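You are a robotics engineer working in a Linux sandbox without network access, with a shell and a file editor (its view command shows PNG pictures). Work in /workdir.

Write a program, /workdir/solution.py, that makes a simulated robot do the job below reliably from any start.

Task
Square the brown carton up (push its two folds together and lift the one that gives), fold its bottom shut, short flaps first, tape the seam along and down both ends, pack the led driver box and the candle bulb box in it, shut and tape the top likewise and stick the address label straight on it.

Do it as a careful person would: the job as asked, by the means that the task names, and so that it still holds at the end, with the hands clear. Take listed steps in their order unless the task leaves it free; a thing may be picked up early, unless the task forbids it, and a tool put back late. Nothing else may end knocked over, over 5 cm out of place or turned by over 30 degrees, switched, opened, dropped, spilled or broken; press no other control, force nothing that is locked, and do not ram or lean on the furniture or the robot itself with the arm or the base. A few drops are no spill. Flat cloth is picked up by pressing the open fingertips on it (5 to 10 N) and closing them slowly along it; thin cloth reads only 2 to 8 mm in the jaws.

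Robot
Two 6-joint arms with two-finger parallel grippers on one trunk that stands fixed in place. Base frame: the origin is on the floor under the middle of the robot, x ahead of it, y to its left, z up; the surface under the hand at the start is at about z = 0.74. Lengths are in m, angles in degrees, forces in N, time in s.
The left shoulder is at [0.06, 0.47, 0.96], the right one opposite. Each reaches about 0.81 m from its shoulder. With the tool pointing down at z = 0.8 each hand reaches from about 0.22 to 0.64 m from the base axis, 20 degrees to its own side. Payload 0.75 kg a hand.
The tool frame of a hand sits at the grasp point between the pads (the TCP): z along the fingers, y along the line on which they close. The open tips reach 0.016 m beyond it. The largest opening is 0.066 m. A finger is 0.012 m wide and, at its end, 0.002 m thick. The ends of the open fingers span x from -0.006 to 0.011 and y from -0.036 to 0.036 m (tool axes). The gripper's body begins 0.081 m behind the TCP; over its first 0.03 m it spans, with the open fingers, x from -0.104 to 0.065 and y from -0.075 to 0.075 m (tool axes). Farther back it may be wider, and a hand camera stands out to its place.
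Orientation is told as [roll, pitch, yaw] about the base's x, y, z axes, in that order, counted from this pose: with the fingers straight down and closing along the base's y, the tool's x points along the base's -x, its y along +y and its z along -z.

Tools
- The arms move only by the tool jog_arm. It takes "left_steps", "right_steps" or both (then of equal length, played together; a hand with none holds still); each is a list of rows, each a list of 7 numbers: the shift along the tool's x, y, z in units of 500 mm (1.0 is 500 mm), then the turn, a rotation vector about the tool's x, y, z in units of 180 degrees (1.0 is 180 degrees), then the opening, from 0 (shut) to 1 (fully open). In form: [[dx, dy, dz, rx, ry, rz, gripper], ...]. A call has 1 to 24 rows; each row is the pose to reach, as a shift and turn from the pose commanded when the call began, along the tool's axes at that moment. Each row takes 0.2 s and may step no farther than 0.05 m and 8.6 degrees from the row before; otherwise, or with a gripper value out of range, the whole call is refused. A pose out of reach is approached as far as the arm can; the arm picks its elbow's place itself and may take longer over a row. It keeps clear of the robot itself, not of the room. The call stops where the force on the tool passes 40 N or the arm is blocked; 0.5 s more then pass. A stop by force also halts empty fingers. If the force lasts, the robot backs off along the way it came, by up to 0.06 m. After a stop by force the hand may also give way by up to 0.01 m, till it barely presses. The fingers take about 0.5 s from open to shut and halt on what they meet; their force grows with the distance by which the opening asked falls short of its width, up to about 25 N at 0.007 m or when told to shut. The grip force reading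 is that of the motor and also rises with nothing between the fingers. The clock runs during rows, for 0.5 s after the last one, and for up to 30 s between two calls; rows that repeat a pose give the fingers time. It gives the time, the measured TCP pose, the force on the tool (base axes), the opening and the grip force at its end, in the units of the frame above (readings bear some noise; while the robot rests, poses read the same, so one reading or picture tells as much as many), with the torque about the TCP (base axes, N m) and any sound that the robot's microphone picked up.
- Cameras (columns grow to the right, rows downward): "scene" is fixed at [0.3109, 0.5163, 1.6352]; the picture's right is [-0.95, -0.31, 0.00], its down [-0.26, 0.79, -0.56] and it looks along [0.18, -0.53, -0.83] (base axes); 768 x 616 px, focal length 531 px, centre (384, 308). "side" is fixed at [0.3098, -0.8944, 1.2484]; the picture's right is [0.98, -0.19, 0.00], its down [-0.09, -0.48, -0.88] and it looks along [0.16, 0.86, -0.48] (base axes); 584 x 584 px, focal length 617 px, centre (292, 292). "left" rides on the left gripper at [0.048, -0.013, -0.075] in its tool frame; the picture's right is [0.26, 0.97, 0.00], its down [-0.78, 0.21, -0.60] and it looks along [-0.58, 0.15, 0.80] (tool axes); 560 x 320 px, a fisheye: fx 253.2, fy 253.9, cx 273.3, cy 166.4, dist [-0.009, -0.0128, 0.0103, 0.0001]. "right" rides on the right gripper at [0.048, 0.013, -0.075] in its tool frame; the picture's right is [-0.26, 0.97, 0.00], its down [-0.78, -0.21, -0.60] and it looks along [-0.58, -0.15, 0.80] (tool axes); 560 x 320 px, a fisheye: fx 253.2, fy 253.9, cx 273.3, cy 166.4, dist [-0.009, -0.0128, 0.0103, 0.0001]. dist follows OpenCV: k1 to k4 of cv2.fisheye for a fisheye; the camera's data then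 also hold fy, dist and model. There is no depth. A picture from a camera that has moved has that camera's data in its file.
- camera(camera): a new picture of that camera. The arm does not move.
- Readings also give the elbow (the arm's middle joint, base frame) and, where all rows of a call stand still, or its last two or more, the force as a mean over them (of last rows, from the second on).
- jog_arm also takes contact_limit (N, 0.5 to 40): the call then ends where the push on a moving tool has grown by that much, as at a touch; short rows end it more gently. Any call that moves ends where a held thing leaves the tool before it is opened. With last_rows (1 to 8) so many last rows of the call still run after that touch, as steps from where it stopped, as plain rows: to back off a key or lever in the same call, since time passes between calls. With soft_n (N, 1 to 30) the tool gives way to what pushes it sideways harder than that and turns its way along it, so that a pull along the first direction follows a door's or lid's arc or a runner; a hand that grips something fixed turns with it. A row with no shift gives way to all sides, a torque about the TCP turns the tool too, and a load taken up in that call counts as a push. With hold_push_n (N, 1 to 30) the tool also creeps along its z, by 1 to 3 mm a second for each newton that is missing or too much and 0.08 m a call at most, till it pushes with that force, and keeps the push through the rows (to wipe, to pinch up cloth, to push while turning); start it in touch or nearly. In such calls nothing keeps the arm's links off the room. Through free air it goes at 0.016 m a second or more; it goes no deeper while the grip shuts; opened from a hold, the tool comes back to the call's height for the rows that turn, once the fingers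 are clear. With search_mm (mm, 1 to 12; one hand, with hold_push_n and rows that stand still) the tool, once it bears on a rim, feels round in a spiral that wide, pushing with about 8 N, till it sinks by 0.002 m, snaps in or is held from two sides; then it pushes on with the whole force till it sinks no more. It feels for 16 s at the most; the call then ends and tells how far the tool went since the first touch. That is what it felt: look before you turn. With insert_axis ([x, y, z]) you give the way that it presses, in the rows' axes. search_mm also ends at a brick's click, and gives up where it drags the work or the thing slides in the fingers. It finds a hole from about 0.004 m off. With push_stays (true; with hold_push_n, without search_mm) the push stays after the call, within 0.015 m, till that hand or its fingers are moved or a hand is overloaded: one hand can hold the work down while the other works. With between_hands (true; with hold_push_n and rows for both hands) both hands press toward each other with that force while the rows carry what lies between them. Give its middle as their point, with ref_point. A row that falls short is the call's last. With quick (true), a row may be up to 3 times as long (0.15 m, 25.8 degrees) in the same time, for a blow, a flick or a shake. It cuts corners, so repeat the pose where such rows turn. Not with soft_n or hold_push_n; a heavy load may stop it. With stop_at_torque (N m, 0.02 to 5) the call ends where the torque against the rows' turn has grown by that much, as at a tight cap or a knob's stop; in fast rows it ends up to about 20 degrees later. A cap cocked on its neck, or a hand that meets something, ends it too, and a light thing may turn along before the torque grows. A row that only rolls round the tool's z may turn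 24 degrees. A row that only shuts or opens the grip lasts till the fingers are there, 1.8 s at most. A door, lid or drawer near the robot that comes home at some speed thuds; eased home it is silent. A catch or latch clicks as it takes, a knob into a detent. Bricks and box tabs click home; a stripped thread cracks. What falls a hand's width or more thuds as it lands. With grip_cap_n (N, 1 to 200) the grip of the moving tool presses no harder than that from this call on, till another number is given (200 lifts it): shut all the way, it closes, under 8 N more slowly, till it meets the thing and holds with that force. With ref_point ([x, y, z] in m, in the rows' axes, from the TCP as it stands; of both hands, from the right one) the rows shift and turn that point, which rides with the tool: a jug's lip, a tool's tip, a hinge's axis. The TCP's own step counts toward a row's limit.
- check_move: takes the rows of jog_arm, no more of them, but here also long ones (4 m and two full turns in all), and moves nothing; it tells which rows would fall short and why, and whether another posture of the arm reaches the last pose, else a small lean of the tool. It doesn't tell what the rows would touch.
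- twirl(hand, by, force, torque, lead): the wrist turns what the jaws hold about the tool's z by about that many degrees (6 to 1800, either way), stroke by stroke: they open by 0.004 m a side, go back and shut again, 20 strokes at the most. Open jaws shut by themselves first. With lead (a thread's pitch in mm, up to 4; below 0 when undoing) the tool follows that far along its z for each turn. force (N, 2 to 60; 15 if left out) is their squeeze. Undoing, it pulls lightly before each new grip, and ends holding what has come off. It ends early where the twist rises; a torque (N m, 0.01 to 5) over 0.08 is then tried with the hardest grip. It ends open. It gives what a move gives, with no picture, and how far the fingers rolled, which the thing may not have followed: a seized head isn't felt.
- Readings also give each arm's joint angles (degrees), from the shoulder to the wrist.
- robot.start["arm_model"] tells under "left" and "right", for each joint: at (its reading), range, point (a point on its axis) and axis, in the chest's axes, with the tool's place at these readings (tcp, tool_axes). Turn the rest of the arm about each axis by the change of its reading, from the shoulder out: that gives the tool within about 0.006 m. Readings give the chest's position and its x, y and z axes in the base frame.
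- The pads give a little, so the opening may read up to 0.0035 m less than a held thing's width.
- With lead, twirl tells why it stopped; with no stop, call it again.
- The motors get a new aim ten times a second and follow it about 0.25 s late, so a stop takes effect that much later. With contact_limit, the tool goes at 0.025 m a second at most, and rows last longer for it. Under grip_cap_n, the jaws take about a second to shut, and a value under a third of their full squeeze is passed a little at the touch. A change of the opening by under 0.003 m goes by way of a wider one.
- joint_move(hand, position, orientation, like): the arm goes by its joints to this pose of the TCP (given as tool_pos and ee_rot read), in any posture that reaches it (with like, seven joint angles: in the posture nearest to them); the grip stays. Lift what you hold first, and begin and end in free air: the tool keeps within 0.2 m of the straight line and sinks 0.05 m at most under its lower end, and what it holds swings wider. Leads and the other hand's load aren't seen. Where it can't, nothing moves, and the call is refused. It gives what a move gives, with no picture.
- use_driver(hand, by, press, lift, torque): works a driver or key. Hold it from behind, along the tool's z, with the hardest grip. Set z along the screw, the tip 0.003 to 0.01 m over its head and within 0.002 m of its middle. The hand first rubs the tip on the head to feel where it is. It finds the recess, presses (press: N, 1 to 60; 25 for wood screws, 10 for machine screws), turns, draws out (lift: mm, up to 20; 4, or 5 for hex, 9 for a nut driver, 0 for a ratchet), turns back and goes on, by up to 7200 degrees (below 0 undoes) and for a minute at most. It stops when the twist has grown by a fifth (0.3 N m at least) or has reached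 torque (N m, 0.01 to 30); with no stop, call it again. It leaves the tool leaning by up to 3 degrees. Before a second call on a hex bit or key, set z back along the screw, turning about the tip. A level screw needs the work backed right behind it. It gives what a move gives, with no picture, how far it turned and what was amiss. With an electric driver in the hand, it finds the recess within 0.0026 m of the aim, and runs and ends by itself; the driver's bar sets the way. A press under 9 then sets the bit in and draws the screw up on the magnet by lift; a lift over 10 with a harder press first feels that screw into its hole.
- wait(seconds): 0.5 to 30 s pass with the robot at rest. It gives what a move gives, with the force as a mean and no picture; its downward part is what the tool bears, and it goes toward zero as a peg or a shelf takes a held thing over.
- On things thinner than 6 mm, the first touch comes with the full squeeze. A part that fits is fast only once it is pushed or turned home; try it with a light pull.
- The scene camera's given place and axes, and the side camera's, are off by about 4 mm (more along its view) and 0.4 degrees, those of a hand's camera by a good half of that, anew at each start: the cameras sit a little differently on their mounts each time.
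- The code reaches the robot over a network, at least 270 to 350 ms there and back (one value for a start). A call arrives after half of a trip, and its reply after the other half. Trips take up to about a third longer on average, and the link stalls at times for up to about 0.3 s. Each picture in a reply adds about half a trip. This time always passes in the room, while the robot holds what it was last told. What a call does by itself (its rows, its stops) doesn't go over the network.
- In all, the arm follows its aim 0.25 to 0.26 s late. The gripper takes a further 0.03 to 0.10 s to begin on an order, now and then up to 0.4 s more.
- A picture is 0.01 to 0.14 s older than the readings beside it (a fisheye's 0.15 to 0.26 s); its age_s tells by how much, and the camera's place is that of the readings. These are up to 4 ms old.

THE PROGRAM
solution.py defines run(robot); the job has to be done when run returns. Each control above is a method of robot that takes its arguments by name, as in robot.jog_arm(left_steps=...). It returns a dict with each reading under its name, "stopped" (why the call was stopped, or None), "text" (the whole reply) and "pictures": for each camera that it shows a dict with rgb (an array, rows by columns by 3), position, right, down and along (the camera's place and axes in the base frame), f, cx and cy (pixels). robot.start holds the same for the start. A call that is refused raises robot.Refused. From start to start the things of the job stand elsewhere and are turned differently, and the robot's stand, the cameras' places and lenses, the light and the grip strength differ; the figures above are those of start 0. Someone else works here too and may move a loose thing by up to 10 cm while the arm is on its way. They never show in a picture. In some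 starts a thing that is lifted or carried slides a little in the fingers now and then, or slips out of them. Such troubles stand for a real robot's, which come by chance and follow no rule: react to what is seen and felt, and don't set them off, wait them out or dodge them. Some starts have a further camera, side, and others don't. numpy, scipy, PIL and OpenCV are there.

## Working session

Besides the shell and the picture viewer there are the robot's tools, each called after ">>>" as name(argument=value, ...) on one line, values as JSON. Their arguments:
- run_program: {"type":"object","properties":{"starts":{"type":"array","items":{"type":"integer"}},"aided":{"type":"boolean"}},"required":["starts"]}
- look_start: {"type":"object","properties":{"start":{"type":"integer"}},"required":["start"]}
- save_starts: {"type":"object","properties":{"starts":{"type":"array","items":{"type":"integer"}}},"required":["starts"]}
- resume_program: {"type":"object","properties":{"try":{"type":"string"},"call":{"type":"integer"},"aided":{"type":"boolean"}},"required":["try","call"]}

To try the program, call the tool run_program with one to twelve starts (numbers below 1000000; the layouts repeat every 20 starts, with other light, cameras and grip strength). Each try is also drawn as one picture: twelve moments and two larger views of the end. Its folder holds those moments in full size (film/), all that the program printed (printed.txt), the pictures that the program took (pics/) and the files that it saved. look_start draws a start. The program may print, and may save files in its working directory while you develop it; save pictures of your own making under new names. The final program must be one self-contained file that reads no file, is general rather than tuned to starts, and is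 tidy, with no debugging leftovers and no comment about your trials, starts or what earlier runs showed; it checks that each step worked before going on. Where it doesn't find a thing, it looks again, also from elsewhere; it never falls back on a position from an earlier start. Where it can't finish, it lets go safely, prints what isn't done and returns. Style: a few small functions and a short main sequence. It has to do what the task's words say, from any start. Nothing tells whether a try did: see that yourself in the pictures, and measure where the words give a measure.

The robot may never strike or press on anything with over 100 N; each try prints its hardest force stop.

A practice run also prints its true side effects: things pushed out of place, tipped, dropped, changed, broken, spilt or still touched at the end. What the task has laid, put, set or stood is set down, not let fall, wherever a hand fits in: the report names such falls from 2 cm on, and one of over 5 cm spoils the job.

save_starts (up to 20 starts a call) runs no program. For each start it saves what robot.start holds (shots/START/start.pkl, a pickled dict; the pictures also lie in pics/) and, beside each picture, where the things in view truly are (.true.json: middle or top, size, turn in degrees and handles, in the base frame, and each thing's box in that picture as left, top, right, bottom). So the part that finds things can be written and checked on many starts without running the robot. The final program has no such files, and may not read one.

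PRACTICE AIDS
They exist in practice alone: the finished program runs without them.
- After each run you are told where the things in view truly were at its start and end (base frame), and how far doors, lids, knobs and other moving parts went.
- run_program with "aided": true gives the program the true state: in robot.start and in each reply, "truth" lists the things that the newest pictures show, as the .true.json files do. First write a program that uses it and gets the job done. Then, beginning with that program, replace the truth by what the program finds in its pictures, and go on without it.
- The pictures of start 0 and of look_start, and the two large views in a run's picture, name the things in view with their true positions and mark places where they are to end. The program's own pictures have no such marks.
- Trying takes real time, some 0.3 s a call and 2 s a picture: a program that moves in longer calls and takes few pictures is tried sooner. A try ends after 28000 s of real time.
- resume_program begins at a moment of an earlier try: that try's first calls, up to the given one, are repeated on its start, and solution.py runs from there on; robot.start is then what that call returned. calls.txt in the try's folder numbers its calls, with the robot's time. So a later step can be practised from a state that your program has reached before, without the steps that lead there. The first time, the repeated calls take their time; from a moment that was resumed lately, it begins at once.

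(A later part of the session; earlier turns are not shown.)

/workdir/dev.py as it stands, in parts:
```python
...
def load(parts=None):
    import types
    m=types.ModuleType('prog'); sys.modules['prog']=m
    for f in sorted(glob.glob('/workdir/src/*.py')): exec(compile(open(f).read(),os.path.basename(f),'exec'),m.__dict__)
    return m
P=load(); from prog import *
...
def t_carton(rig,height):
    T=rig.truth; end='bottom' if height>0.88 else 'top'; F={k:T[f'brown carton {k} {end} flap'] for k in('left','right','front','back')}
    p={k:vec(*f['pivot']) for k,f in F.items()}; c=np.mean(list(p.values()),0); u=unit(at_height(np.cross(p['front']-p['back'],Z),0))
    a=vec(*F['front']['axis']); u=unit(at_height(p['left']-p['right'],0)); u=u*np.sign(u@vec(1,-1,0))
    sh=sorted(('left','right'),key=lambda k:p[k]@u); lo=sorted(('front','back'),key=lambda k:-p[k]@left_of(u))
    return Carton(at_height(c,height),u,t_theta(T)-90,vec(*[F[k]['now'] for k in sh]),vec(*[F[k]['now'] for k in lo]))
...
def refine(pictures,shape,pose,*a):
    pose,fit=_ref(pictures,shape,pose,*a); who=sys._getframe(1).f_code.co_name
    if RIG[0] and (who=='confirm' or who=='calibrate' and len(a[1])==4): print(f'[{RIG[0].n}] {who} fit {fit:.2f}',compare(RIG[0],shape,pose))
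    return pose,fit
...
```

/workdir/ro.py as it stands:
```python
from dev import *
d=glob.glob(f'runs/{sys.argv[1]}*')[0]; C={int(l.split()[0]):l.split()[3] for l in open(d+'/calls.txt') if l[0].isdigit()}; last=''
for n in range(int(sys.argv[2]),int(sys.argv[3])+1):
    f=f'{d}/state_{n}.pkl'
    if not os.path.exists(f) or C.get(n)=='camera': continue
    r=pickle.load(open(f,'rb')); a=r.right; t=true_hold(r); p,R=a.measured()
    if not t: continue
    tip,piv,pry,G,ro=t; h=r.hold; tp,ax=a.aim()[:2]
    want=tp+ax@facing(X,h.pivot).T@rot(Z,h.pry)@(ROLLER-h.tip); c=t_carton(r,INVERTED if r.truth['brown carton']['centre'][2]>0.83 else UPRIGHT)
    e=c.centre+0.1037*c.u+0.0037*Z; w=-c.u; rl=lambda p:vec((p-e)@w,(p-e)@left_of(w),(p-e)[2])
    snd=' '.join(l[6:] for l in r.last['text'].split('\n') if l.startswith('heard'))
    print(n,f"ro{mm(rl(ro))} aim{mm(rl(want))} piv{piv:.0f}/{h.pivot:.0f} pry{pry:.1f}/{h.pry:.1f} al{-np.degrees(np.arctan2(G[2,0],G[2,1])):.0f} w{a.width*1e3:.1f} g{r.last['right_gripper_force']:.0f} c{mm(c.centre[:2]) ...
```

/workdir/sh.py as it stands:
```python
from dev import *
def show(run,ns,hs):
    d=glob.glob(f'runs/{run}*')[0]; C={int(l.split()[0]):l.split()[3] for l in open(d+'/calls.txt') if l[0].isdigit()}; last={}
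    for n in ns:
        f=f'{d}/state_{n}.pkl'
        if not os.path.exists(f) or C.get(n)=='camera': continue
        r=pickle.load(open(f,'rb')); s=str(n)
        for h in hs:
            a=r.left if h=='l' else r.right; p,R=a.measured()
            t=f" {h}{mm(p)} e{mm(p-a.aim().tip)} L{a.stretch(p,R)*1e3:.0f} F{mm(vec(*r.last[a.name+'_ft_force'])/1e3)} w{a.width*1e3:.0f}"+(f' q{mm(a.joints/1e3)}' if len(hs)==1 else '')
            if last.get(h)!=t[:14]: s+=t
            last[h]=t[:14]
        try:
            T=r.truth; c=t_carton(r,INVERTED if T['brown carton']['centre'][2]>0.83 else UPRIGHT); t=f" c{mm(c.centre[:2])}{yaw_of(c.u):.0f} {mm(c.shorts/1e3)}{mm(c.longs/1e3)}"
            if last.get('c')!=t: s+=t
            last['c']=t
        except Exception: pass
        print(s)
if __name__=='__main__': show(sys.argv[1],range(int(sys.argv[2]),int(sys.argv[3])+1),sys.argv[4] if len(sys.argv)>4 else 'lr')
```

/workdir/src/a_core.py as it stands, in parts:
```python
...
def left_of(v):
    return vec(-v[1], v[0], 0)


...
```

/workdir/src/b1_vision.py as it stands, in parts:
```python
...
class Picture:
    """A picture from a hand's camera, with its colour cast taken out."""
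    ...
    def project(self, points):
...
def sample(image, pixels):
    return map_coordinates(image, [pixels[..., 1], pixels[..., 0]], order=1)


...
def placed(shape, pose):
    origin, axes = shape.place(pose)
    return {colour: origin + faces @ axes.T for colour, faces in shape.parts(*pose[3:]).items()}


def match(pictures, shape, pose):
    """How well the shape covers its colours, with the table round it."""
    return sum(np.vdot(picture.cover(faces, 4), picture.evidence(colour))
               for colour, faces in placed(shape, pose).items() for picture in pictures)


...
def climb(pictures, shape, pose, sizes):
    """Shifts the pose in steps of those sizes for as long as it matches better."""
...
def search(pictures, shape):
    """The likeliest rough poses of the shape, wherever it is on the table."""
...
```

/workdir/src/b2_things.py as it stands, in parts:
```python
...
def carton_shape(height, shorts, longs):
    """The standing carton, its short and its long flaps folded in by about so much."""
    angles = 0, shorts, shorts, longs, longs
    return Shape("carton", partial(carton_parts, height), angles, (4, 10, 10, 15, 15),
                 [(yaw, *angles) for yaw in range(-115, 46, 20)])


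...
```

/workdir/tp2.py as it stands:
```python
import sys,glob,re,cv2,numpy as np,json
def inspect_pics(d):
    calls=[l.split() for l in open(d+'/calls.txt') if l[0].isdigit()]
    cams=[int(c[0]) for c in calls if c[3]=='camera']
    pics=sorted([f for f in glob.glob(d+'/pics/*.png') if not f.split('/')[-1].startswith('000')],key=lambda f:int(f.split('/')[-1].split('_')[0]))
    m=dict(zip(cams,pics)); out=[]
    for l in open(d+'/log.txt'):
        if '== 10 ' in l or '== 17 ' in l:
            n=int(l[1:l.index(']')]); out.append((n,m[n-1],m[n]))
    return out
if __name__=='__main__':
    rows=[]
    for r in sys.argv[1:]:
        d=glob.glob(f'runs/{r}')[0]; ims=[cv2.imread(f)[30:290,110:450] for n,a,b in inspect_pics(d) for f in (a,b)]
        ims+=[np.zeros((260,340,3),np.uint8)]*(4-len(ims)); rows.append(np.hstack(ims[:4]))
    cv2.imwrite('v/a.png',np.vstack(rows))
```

View /workdir/v/a.png

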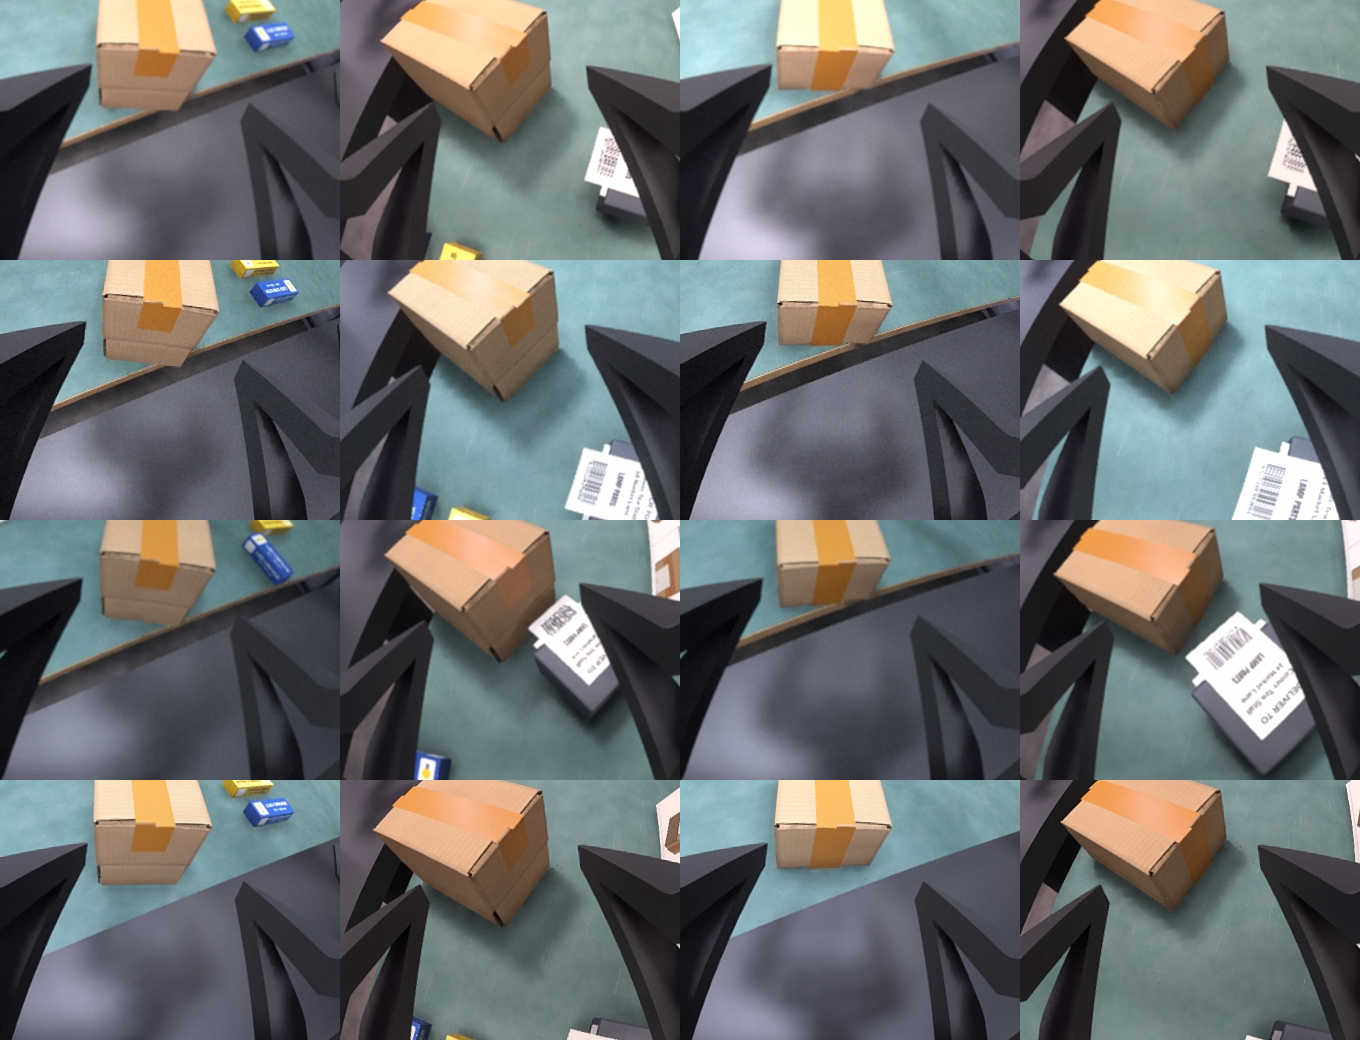

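```bash
cd /workdir && awk 'index($0,"== 9 "){p=1} index($0,"== 10 "){p=0} p' runs/087_start15/log.txt | grep -v '  anchor\| rip$' | sed 's/ c\[.*piv/ piv/' | cut -c1-200 | head -14; python3 sh.py 087_start15 219 234 r | cut -c1-120; awk 'index($0,"== 16 "){p=1} index($0,"== 17 "){p=0} p' runs/087_start15/log.txt | grep -v '  anchor\| rip$' | sed 's/ c\[.*piv/ piv/' | cut -c1-200 | head -12; awk 'index($0,"== 17 "){p=1} index($0,"== 18 "){p=0} p' runs/087_start3/log.txt | cut -c1-220; python3 sh.py 087_start3 462 472 r | cut -c1-120
```

```text
[203] == 9 tape the bottom  t=552
[207] see carton fit 0.85 true [361, -23, -27, -3, 106, 106, 46, 47] err [2, 4, -2] ang [-1, 95, 95, 47, 46]
[216] see tape g fit 0.94 true [699, -337, 6] err [-4, -3, 0]
[219] confirm fit 0.82 true [699, -337, 6] err [-3, -4, 0]
  STOPPED 222 jog_arm stopped in row 12 (right hand): the held thing left the tool; the commanded pose is now the measured one
  >> 229 right hand out of reach, approached as far as the arm can: row 1 (row 1: the arm can't take that pose from this posture; short by 0.0 m and 5.0 degrees)
tape the bottom: the right hand fell short
[243] see carton fit 0.88 true [361, -28, -27, -3, 104, 104, 53, 54] err [2, 4, -2] ang [-1, 95, 95, 48, 54]
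[252] see tape g fit 0.93 true [660, -365, 13] err [-2, -4, 0]
[256] confirm fit 0.81 true [660, -365, 13] err [-2, -5, 1]
[262] hold 0.82 [-41, -16, 40, 0, 0] R[518 -412 1023] e[-1 -2 -5] w22.0 piv40 pry-1.0 al92 roller[697 -402 968] tip[-43 -21 -19]
[266] hold 0.66 [-40, -17, 40, 0, -1] R[451 -53 1120] e[0 1 -6] w22.0 piv40 pry-1.1 al69 roller[-22 1 23] tip[-41 -18 -16]
[280] hold 0.66 [-43, -16, 40, 4, 0] R[346 5 1093] e[-4 3 -1] w22.3 piv40 pry3.6 al54 roller[50 2 10] tip[-44 -19 -17]
  >> 293 heard: snap
220 r[656 -364 750] e[3 -1 2] L504 F[-9 -2 3] w53 q[11 48 79 -7 25 -166] c[359 -26]-27 [113 104][91 91]
221 r[657 -364 752] e[4 0 4] L505 F[-8 -2 2] w22 q[11 48 79 -7 25 -167]
222 r[626 -367 857] e[0 0 0] L479 F[-6 -1 1] w0 q[11 31 87 -5 32 -170] c[359 -26]-27 [105 104][89 90]
223 r[627 -368 856] e[0 -1 -1] L479 F[-5 -1 1] w0 q[11 31 87 -5 32 -169] c[361 -28]-27 [104 104][53 54]
224
225 r[564 -379 1048] e[7 1 20] L484 F[8 2 2] w0 q[12 8 86 -3 54 -171]
226 r[561 -378 1046] e[4 2 18] L484 F[3 1 1] w0 q[12 8 86 -3 55 -172]
227 r[660 -363 850] e[5 0 12] L509 F[-10 -1 2] w0 q[11 38 77 -4 35 -170]
228 r[674 -361 796] e[18 2 44] L507 F[-16 -3 31] w0 q[11 44 78 -7 24 -167]
229 r[675 -360 798] e[0 0 0] L507 F[0 0 1] w53 q[11 44 78 -7 24 -166]
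230 r[674 -359 797] e[0 1 -1] L507 F[1 1 1] w53 q[11 44 78 -7 24 -167]
231
232
233 r[676 -361 797] e[2 0 -1] L493 F[0 1 18] w53 q[11 43 82 -10 16 -164]
234 r[636 -366 803] e[-17 -4 -39] L465 F[9 2 -5] w53 q[11 37 91 -10 17 -164]
[423] == 16 tape the top  t=1162
[428] see carton fit 0.96 true [347, 24, -17, -3, 96, 89, 53, 48] err [1, 4, -1] ang [5, 95, 95, 49, 55]
[437] see tape g fit 0.91 true [663, -364, 13] err [40, 54, 50]
tape the top: the right hand cannot reach there
[448] see carton fit 0.91 true [347, 22, -17, -3, 96, 89, 53, 53] err [1, 4, -1] ang [5, 95, 95, 53, 56]
[457] see tape g fit 0.96 true [663, -364, 13] err [-2, -3, 0]
[461] confirm fit 0.84 true [663, -364, 13] err [-2, -4, 1]
[467] hold 0.82 [-40, -16, 40, 0, -1] R[520 -411 1021] e[-2 -2 -7] w22.0 piv39 pry-0.8 al92 roller[-580 166 50] tip[-43 -21 -19]
[472] hold 0.74 [-40, -15, 40, 0, -1] R[438 16 1051] e[-1 2 -6] w22.0 piv40 pry-1.4 al70 roller[-19 -1 22] tip[-41 -18 -16]
[486] hold 0.54 [-41, -16, 40, 2, 0] R[325 48 1025] e[-3 -1 -1] w22.0 piv40 pry0.9 al55 roller[53 5 9] tip[-42 -18 -18]
  >> 499 heard: snap
[516] see carton fit 0.90 true [348, 22, -17, -3, 96, 90, 90, 90] err [1, 4, 0] ang [4, 90, 90, 90, 90]
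[458] == 17 turn the carton toward the label  t=1172
[463] see carton fit 0.88 true [351, -28, -22, -3, 96, 90, 90, 90] err [1, 2, 0] ang [5, 90, 90, 90, 90]
  >> 465 right hand out of reach, approached as far as the arm can: row 6 (row 6: the arm can't take that pose from this posture; short by 0.01 m and 1.0 degrees)
turn the carton toward the label: the right hand fell short
  anchor 474 left
  anchor 475 right
[477] see carton fit 0.88 true [351, -28, -22, -3, 96, 90, 90, 90] err [0, 2, 0] ang [5, 90, 90, 90, 90]
465 r[382 -187 989] e[0 0 0] L286 F[1 3 2] w50 q[41 -13 135 -41 1 46] c[351 -28]-22 [96 90][90 90]
466
467
468 r[381 -188 987] e[-1 -1 -2] L285 F[0 2 1] w50 q[41 -12 135 -41 1 46]
469 r[381 -186 987] e[-1 1 -2] L285 F[2 -1 -3] w53 q[41 -12 135 -41 0 46]
470 r[354 -207 1021] e[-3 2 0] L276 F[5 4 0] w53 q[42 -23 137 -3 9 8]
471
```

```bash
cd /workdir && sed -i 's/    if not t: continue/    if not t or not r.hold: continue/' ro.py; f(){ python3 ro.py $1 $2 $3 | cut -d' ' -f1-11,18-; }; grep -h "hold " runs/087_start7/log.txt runs/087_start1/log.txt | cut -c1-6 | tr '\n' ' '; echo; f 087_start7 281 310; echo; f 087_start1 462 490
```

```text
[272]  [275]  [289]  [458]  [461]  [475]  [277]  [280]  [294]  [463]  [466]  [480]  
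281 ro[-9 -2 1] aim[-12 0 7] piv39/39 pry3.6/3.5 al73 w22.0
282 ro[9 -3 10] aim[5 0 14] piv39/39 pry2.5/1.5 al60 w22.0
283 ro[13 -2 10] aim[13 0 12] piv39/39 pry2.6/1.5 al56 w22.0
284 ro[51 1 10] aim[49 0 12] piv39/39 pry3.0/4.5 al55 w22.0
285 ro[53 3 10] aim[51 2 12] piv39/39 pry3.0/4.0 al55 w22.0
287 ro[55 4 10] aim[51 2 12] piv39/39 pry2.6/4.0 al56 w22.0
288 ro[56 3 10] aim[51 2 12] piv39/39 pry2.6/4.0 al56 w22.0
290 ro[100 5 10] aim[99 2 13] piv39/40 pry3.0/4.0 al51 w22.0 rip
291 ro[154 1 10] aim[149 1 12] piv39/40 pry3.4/5.5 al49 w22.0
292 ro[188 -3 10] aim[182 1 12] piv39/40 pry3.7/5.0 al46 w22.0
293 ro[196 1 10] aim[193 1 14] piv39/40 pry2.2/2.2 al43 w22.0
294 ro[228 -1 15] aim[227 0 16] piv39/40 pry0.4/0.0 al32 w21.7
295 ro[225 -1 -8] aim[229 0 -12] piv39/40 pry0.8/-1.6 al24 w21.7
296 ro[221 1 -14] aim[219 0 -12] piv39/40 pry-2.6/-3.1 al26 w22.0
297 ro[220 0 -15] aim[219 0 -10] piv39/40 pry-2.5/-1.6 al27 w22.0
298 ro[221 4 -32] aim[219 0 -27] piv39/40 pry-3.5/-1.6 al28 w22.2
299 ro[220 4 -47] aim[219 0 -44] piv40/40 pry-3.4/-2.6 al27 w22.2
300 ro[220 3 -49] aim[219 1 -42] piv39/40 pry-3.7/-3.1 al41 w22.2
301 ro[219 2 -47] aim[219 1 -42] piv39/40 pry-3.5/-3.1 al45 w22.2
302 ro[221 1 -47] aim[219 1 -42] piv39/40 pry-4.2/-3.6 al49 w22.2
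303 ro[237 -1 38] aim[236 1 40] piv39/40 pry-4.1/-3.6 al55 w22.2
304 ro[238 0 89] aim[237 1 91] piv39/40 pry-3.9/-3.6 al55 w22.2
305 ro[237 78 86] aim[238 81 91] piv39/40 pry-3.3/-3.6 al54 w22.2
306 ro[239 81 85] aim[238 82 91] piv39/40 pry-4.2/-3.6 al55 w22.2
307 ro[237 80 85] aim[238 82 91] piv39/40 pry-3.9/-3.6 al54 w22.2
308 ro[-470 333 93] aim[-463 330 87] piv39/40 pry-3.6/-3.6 al90 w22.2
309 ro[-558 290 -98] aim[-554 289 -103] piv39/40 pry-3.4/-3.6 al93 w22.2
310 ro[-564 283 -148] aim[-554 289 -189] piv52/40 pry-0.1/-3.6 al101 w21.7

462 ro[-457 254 -78] aim[-454 280 -150] piv62/40 pry-0.7/-6.0 al-169 w52.9
463 ro[-458 254 -78] aim[-454 280 -150] piv61/40 pry-0.9/-6.0 al-169 w22.0
465 ro[-353 305 116] aim[-356 304 119] piv39/38 pry-0.6/0.0 al91 w22.0
466 ro[-353 306 118] aim[-356 304 119] piv39/38 pry-0.8/0.0 al92 w22.0
470 ro[-21 -7 71] aim[-24 -3 70] piv40/40 pry-1.3/0.0 al69 w22.0
471 ro[-19 -4 23] aim[-24 -3 30] piv40/40 pry-1.1/0.0 al69 w22.0
473 ro[-17 -4 -42] aim[-21 -3 -41] piv40/40 pry-1.5/0.0 al77 w22.0
474 ro[-11 3 -48] aim[-11 -3 -41] piv40/40 pry2.2/2.0 al76 w22.3
475 ro[-12 1 -47] aim[-11 -4 -42] piv40/40 pry3.6/2.5 al75 w22.7
476 ro[-12 -2 -30] aim[-11 -4 -26] piv40/40 pry4.3/3.5 al75 w22.7
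477 ro[-12 -4 -9] aim[-11 -4 -6] piv40/40 pry4.8/4.5 al76 w22.7
478 ro[-7 -6 2] aim[-10 -4 7] piv40/40 pry4.5/3.5 al72 w22.7
479 ro[18 -4 10] aim[7 -4 14] piv41/40 pry-0.3/1.5 al62 w22.0
480 ro[20 -2 10] aim[15 -4 13] piv41/40 pry0.1/1.5 al58 w22.0
481 ro[53 0 9] aim[51 -5 13] piv41/40 pry0.9/2.0 al55 w22.0
482 ro[55 0 9] aim[50 -5 13] piv40/40 pry0.4/2.5 al56 w22.0
484 ro[53 0 9] aim[50 -5 13] piv40/40 pry0.9/2.5 al55 w22.0
485 ro[55 1 9] aim[50 -4 13] piv40/40 pry0.9/2.5 al55 w22.0
487 ro[103 -1 10] aim[101 -5 12] piv40/40 pry2.7/2.5 al51 w22.3 rip
488 ro[157 -3 9] aim[151 -6 12] piv40/40 pry2.3/5.0 al50 w22.3
489 ro[191 -2 9] aim[184 -7 13] piv40/40 pry2.8/5.5 al47 w22.3
490 ro[201 -1 10] aim[195 -7 14] piv40/40 pry1.2/2.8 al44 w22.0
```

```bash
cd /workdir && cat > pic.py <<'E'
from dev import *
def picmap(d):
    calls=[l.split() for l in open(d+'/calls.txt') if l[0].isdigit()]
    cams=[int(c[0]) for c in calls if c[3]=='camera']
    pics=sorted([f for f in glob.glob(d+'/pics/*.png') if not f.split('/')[-1].startswith('000')],key=lambda f:int(f.split('/')[-1].split('_')[0]))
    return dict(zip(cams,pics))
def state(d,n): return pickle.load(open(f'{d}/state_{n}.pkl','rb'))
def picture(d,n,m=None):
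    f=(m or picmap(d))[n]; r=state(d,n); p=json.load(open(f[:-4]+'.json')); p['rgb']=cv2.imread(f)[...,::-1]
    for k in('position','right','down','along'): p[k]=vec(*p[k])
    return Picture(r.left if 'left' in f.split('/')[-1] else r.right,p)
def draw(p,shape,pose,col=(255,0,0)):
    im=np.uint8(p.rgb).copy()
    for faces in placed(shape,pose).values(): cv2.polylines(im,np.int32(p.project(AROUND@faces)),True,col,1)
    return im
def show(ims,cols=2):
    ims=list(ims); ims+=[np.zeros_like(ims[0])]*(-len(ims)%cols)
    cv2.imwrite('v/a.png',np.vstack([np.hstack(ims[i:i+cols]) for i in range(0,len(ims),cols)])[...,::-1])
E
cat > t.py <<'E'
from pic import *
d='runs/087_start15'; p=picture(d,437)
R=[P.refine([p],GUN,s) for s in search([p],GUN)]
for a,f in R: print(a.round(),round(f,2),round(match([p],GUN,a)))
best=max(R,key=lambda r:r[1])[0]
show([draw(p,GUN,best),draw(p,GUN,vec(661,-367,13))])
E
python3 t.py
```

```text
[ 660. -367.   13.] 0.9 8522
[ 660. -367.   13.] 0.9 8522
[ 706. -311.  239.] 0.89 5103
[ 721. -319.  214.] 0.86 4954
[ 720. -319.  215.] 0.86 4983
[ 705. -311.  241.] 0.9 5116
[ 703. -310.  243.] 0.91 5156
[ 660. -367.   13.] 0.89 8527
[ 840. -531.  172.] 0.0 296
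[ 821. -578.   26.] 0.0 318
[ 777. -582.   68.] 0.0 130
[ 777. -571.  188.] 0.0 26
```

View /workdir/v/a.png

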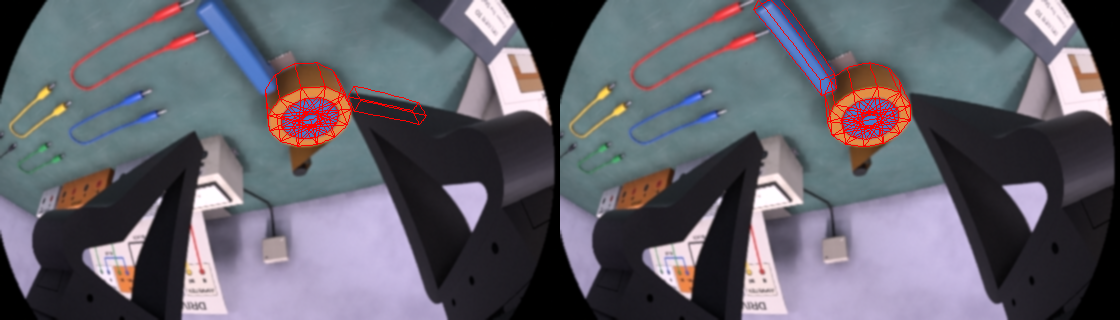

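```bash
cd /workdir && cat > t.py <<'E'
from pic import *
import re
ST=[(0,-35),(0,0),(50,0),(100,0),(95,48),(90,90)]
for d in ('runs/087_start7','runs/087_start15','runs/087_start1'):
    m=picmap(d); step=0; seen=set()
    for l in open(d+'/log.txt'):
        if '== ' in l: step=int(l.split()[2])
        if 'see carton' in l and step>=7:
            n=int(l[1:l.index(']')]); T=eval(re.search(r'true (\[.*?\])',l).group(1))
            h=INVERTED if step<=10 else UPRIGHT
            key=(h,tuple(np.round(np.array(T[4:])/25)))
            if key in seen: continue
            seen.add(key)
            ps=[picture(d,n-1,m),picture(d,n,m)]; out=[]; t0=time.time()
            for s in ST:
                sh=carton_shape(h,*s); pose=climb(ps,sh,vec(*T[:3],*sh.angles),(3,1.5))[1]; pose,fit=P.refine(ps,sh,pose); out.append('%.2f/%3d'%(fit,match(ps,sh,pose)/100))
            print(d[-2:],step,T[4:],' '.join(out),'%.1f'%(time.time()-t0))
E
python3 t.py
```

```text
t7 7 [0, 0, 0, 1] 0.61/220 0.87/251 0.64/194 0.67/196 0.45/152 0.41/131 0.3
t7 8 [115, 116, 0, -1] 0.59/274 0.70/294 0.77/305 0.82/314 0.56/238 0.59/236 0.3
t7 9 [112, 112, 47, 47] 0.32/143 0.55/205 0.58/211 0.56/218 0.73/266 0.69/254 0.3
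t7 9 [107, 107, 91, 91] 0.38/150 0.57/199 0.58/205 0.58/208 0.79/266 0.81/261 0.3
t7 11 [0, 0, 1, 0] 0.70/297 0.87/316 0.67/284 0.67/286 0.55/228 0.51/222 0.3
t7 12 [0, 0, -34, -33] 0.84/342 0.78/321 0.59/292 0.59/293 0.47/225 0.46/221 0.3
t7 15 [93, 89, 53, 48] 0.39/165 0.45/173 0.60/202 0.76/238 0.81/243 0.72/233 0.3
t7 16 [93, 90, 90, 90] 0.44/166 0.42/161 0.53/177 0.53/178 0.78/238 0.77/234 0.3
15 7 [0, 0, 0, 1] 0.57/190 0.86/218 0.66/169 0.70/169 0.61/141 0.53/117 0.2
15 8 [106, 106, 0, -2] 0.44/233 0.77/282 0.85/301 0.91/309 0.57/233 0.66/235 0.3
15 9 [106, 106, 46, 47] 0.31/129 0.38/142 0.54/166 0.56/196 0.86/252 0.72/243 0.3
15 9 [103, 104, 91, 91] 0.32/133 0.37/144 0.61/214 0.60/216 0.79/257 0.83/257 0.3
15 11 [1, 0, 1, -1] 0.78/307 0.92/321 0.67/284 0.71/286 0.61/264 0.46/214 0.5
15 12 [1, 0, -35, -35] 0.88/341 0.71/322 0.45/276 0.43/275 0.40/228 0.38/217 0.3
15 15 [96, 89, 53, 48] 0.40/169 0.57/189 0.60/190 0.60/191 0.89/231 0.79/223 0.3
15 16 [96, 90, 90, 90] 0.41/172 0.44/187 0.76/209 0.81/211 0.86/237 0.91/235 0.3
t1 7 [0, 0, 0, 1] 0.59/166 0.88/218 0.69/174 0.65/161 0.49/125 0.41/ 95 0.3
t1 8 [104, 104, 0, -1] 0.44/231 0.65/292 0.68/304 0.74/313 0.56/240 0.56/238 0.3
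t1 9 [103, 99, 46, 46] 0.30/130 0.59/198 0.63/230 0.66/223 0.85/269 0.79/259 0.3
t1 9 [103, 92, 90, 91] 0.28/129 0.44/172 0.67/212 0.65/212 0.85/274 0.83/269 0.3
t1 11 [0, 0, 1, 0] 0.78/304 0.93/327 0.74/293 0.72/294 0.55/228 0.52/226 0.3
t1 12 [0, 0, -36, -33] 0.91/349 0.76/331 0.57/294 0.57/294 0.49/228 0.48/222 0.3
t1 15 [95, 89, 53, 48] 0.33/151 0.70/206 0.70/205 0.73/206 0.87/244 0.79/235 0.3
t1 16 [95, 90, 90, 90] 0.32/150 0.66/202 0.63/219 0.68/221 0.82/255 0.81/252 0.3
```

```bash
cd /workdir && cat > t.py <<'E'
from pic import *
from tp2 import inspect_pics
def tint(p,pts,left):
    S=p.hsv[1]
    on=[sample(S,p.project(pts+l*left)) for l in (-0.012,-0.006,0.006,0.012)]
    off=[sample(S,p.project(pts+l*left)) for l in (-0.05,-0.042,0.042,0.05)]
    fr=sample(p.free,p.project(pts))
    return (np.median(on,0)-np.median(off,0))*(fr>0.9)
for s in (7,3,15,1):
    d=f'runs/087_start{s}'; m=picmap(d)
    for (n,a,b),h in zip(inspect_pics(d),(INVERTED,UPRIGHT)):
        c=t_carton(state(d,n),h); left=left_of(c.u); top=c.centre+0.0037*Z
        ps=[picture(d,n-1,m),picture(d,n,m)]
        f=lambda v:' '.join('%3d'%(100*x) for x in v)
        for p,sg in zip(ps,(-1,1)):
            print(s,'top',f(tint(p,top+np.linspace(-0.09,0.09,7)[:,None]*c.u,left)),' leg',f(tint(p,top+sg*0.104*c.u-np.array([.015,.025,.035,.045,.06,.075])[:,None]*Z,left)))
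E
python3 t.py
```

```text
7 top  35  35  35  35  35   0   0  leg  40  39  39  39  28   0
7 top  31  27  20   9  -1   2  11  leg  24  23  23  23  10   0
7 top  39  38  39  37  36   0   0  leg  40  39  39  39  37  38
7 top  34  28  23  13   1   1  11  leg  23  22  21  24  25  24
3 top  34  34  33  34  34   0   0  leg  38  38  37  38  25   0
3 top  28  24  18   8  -2  -3   6  leg  28  27  27  26  25   0
3 top  35  35  34  35  32   0   0  leg  39  39  39  38  35  37
3 top  29  32  28  19   5  -4   2  leg  23  25  24  23  27  26
15 top  35  35  35  34  34   0   0  leg  38  37  36  36  15   0
15 top  32  27  21  13   4   2   6  leg  10   9  10   9   4   0
15 top  36  35  36  35  34   0   0  leg  39  39  38  38  38  38
15 top  33  32  29  25  17   7   8  leg  19  19  18  22  23  21
1 top  34  34  34  34  35   0   0  leg  39  38  38  37  24   0
1 top  32  26  19  10   3  11  18  leg  24  23  23  22  13   0
1 top  36  35  36  35  34   0   0  leg  36  36  35  33  31  30
1 top  36  29  24  13   5   9  18  leg  23  23  23  24  27  26
```

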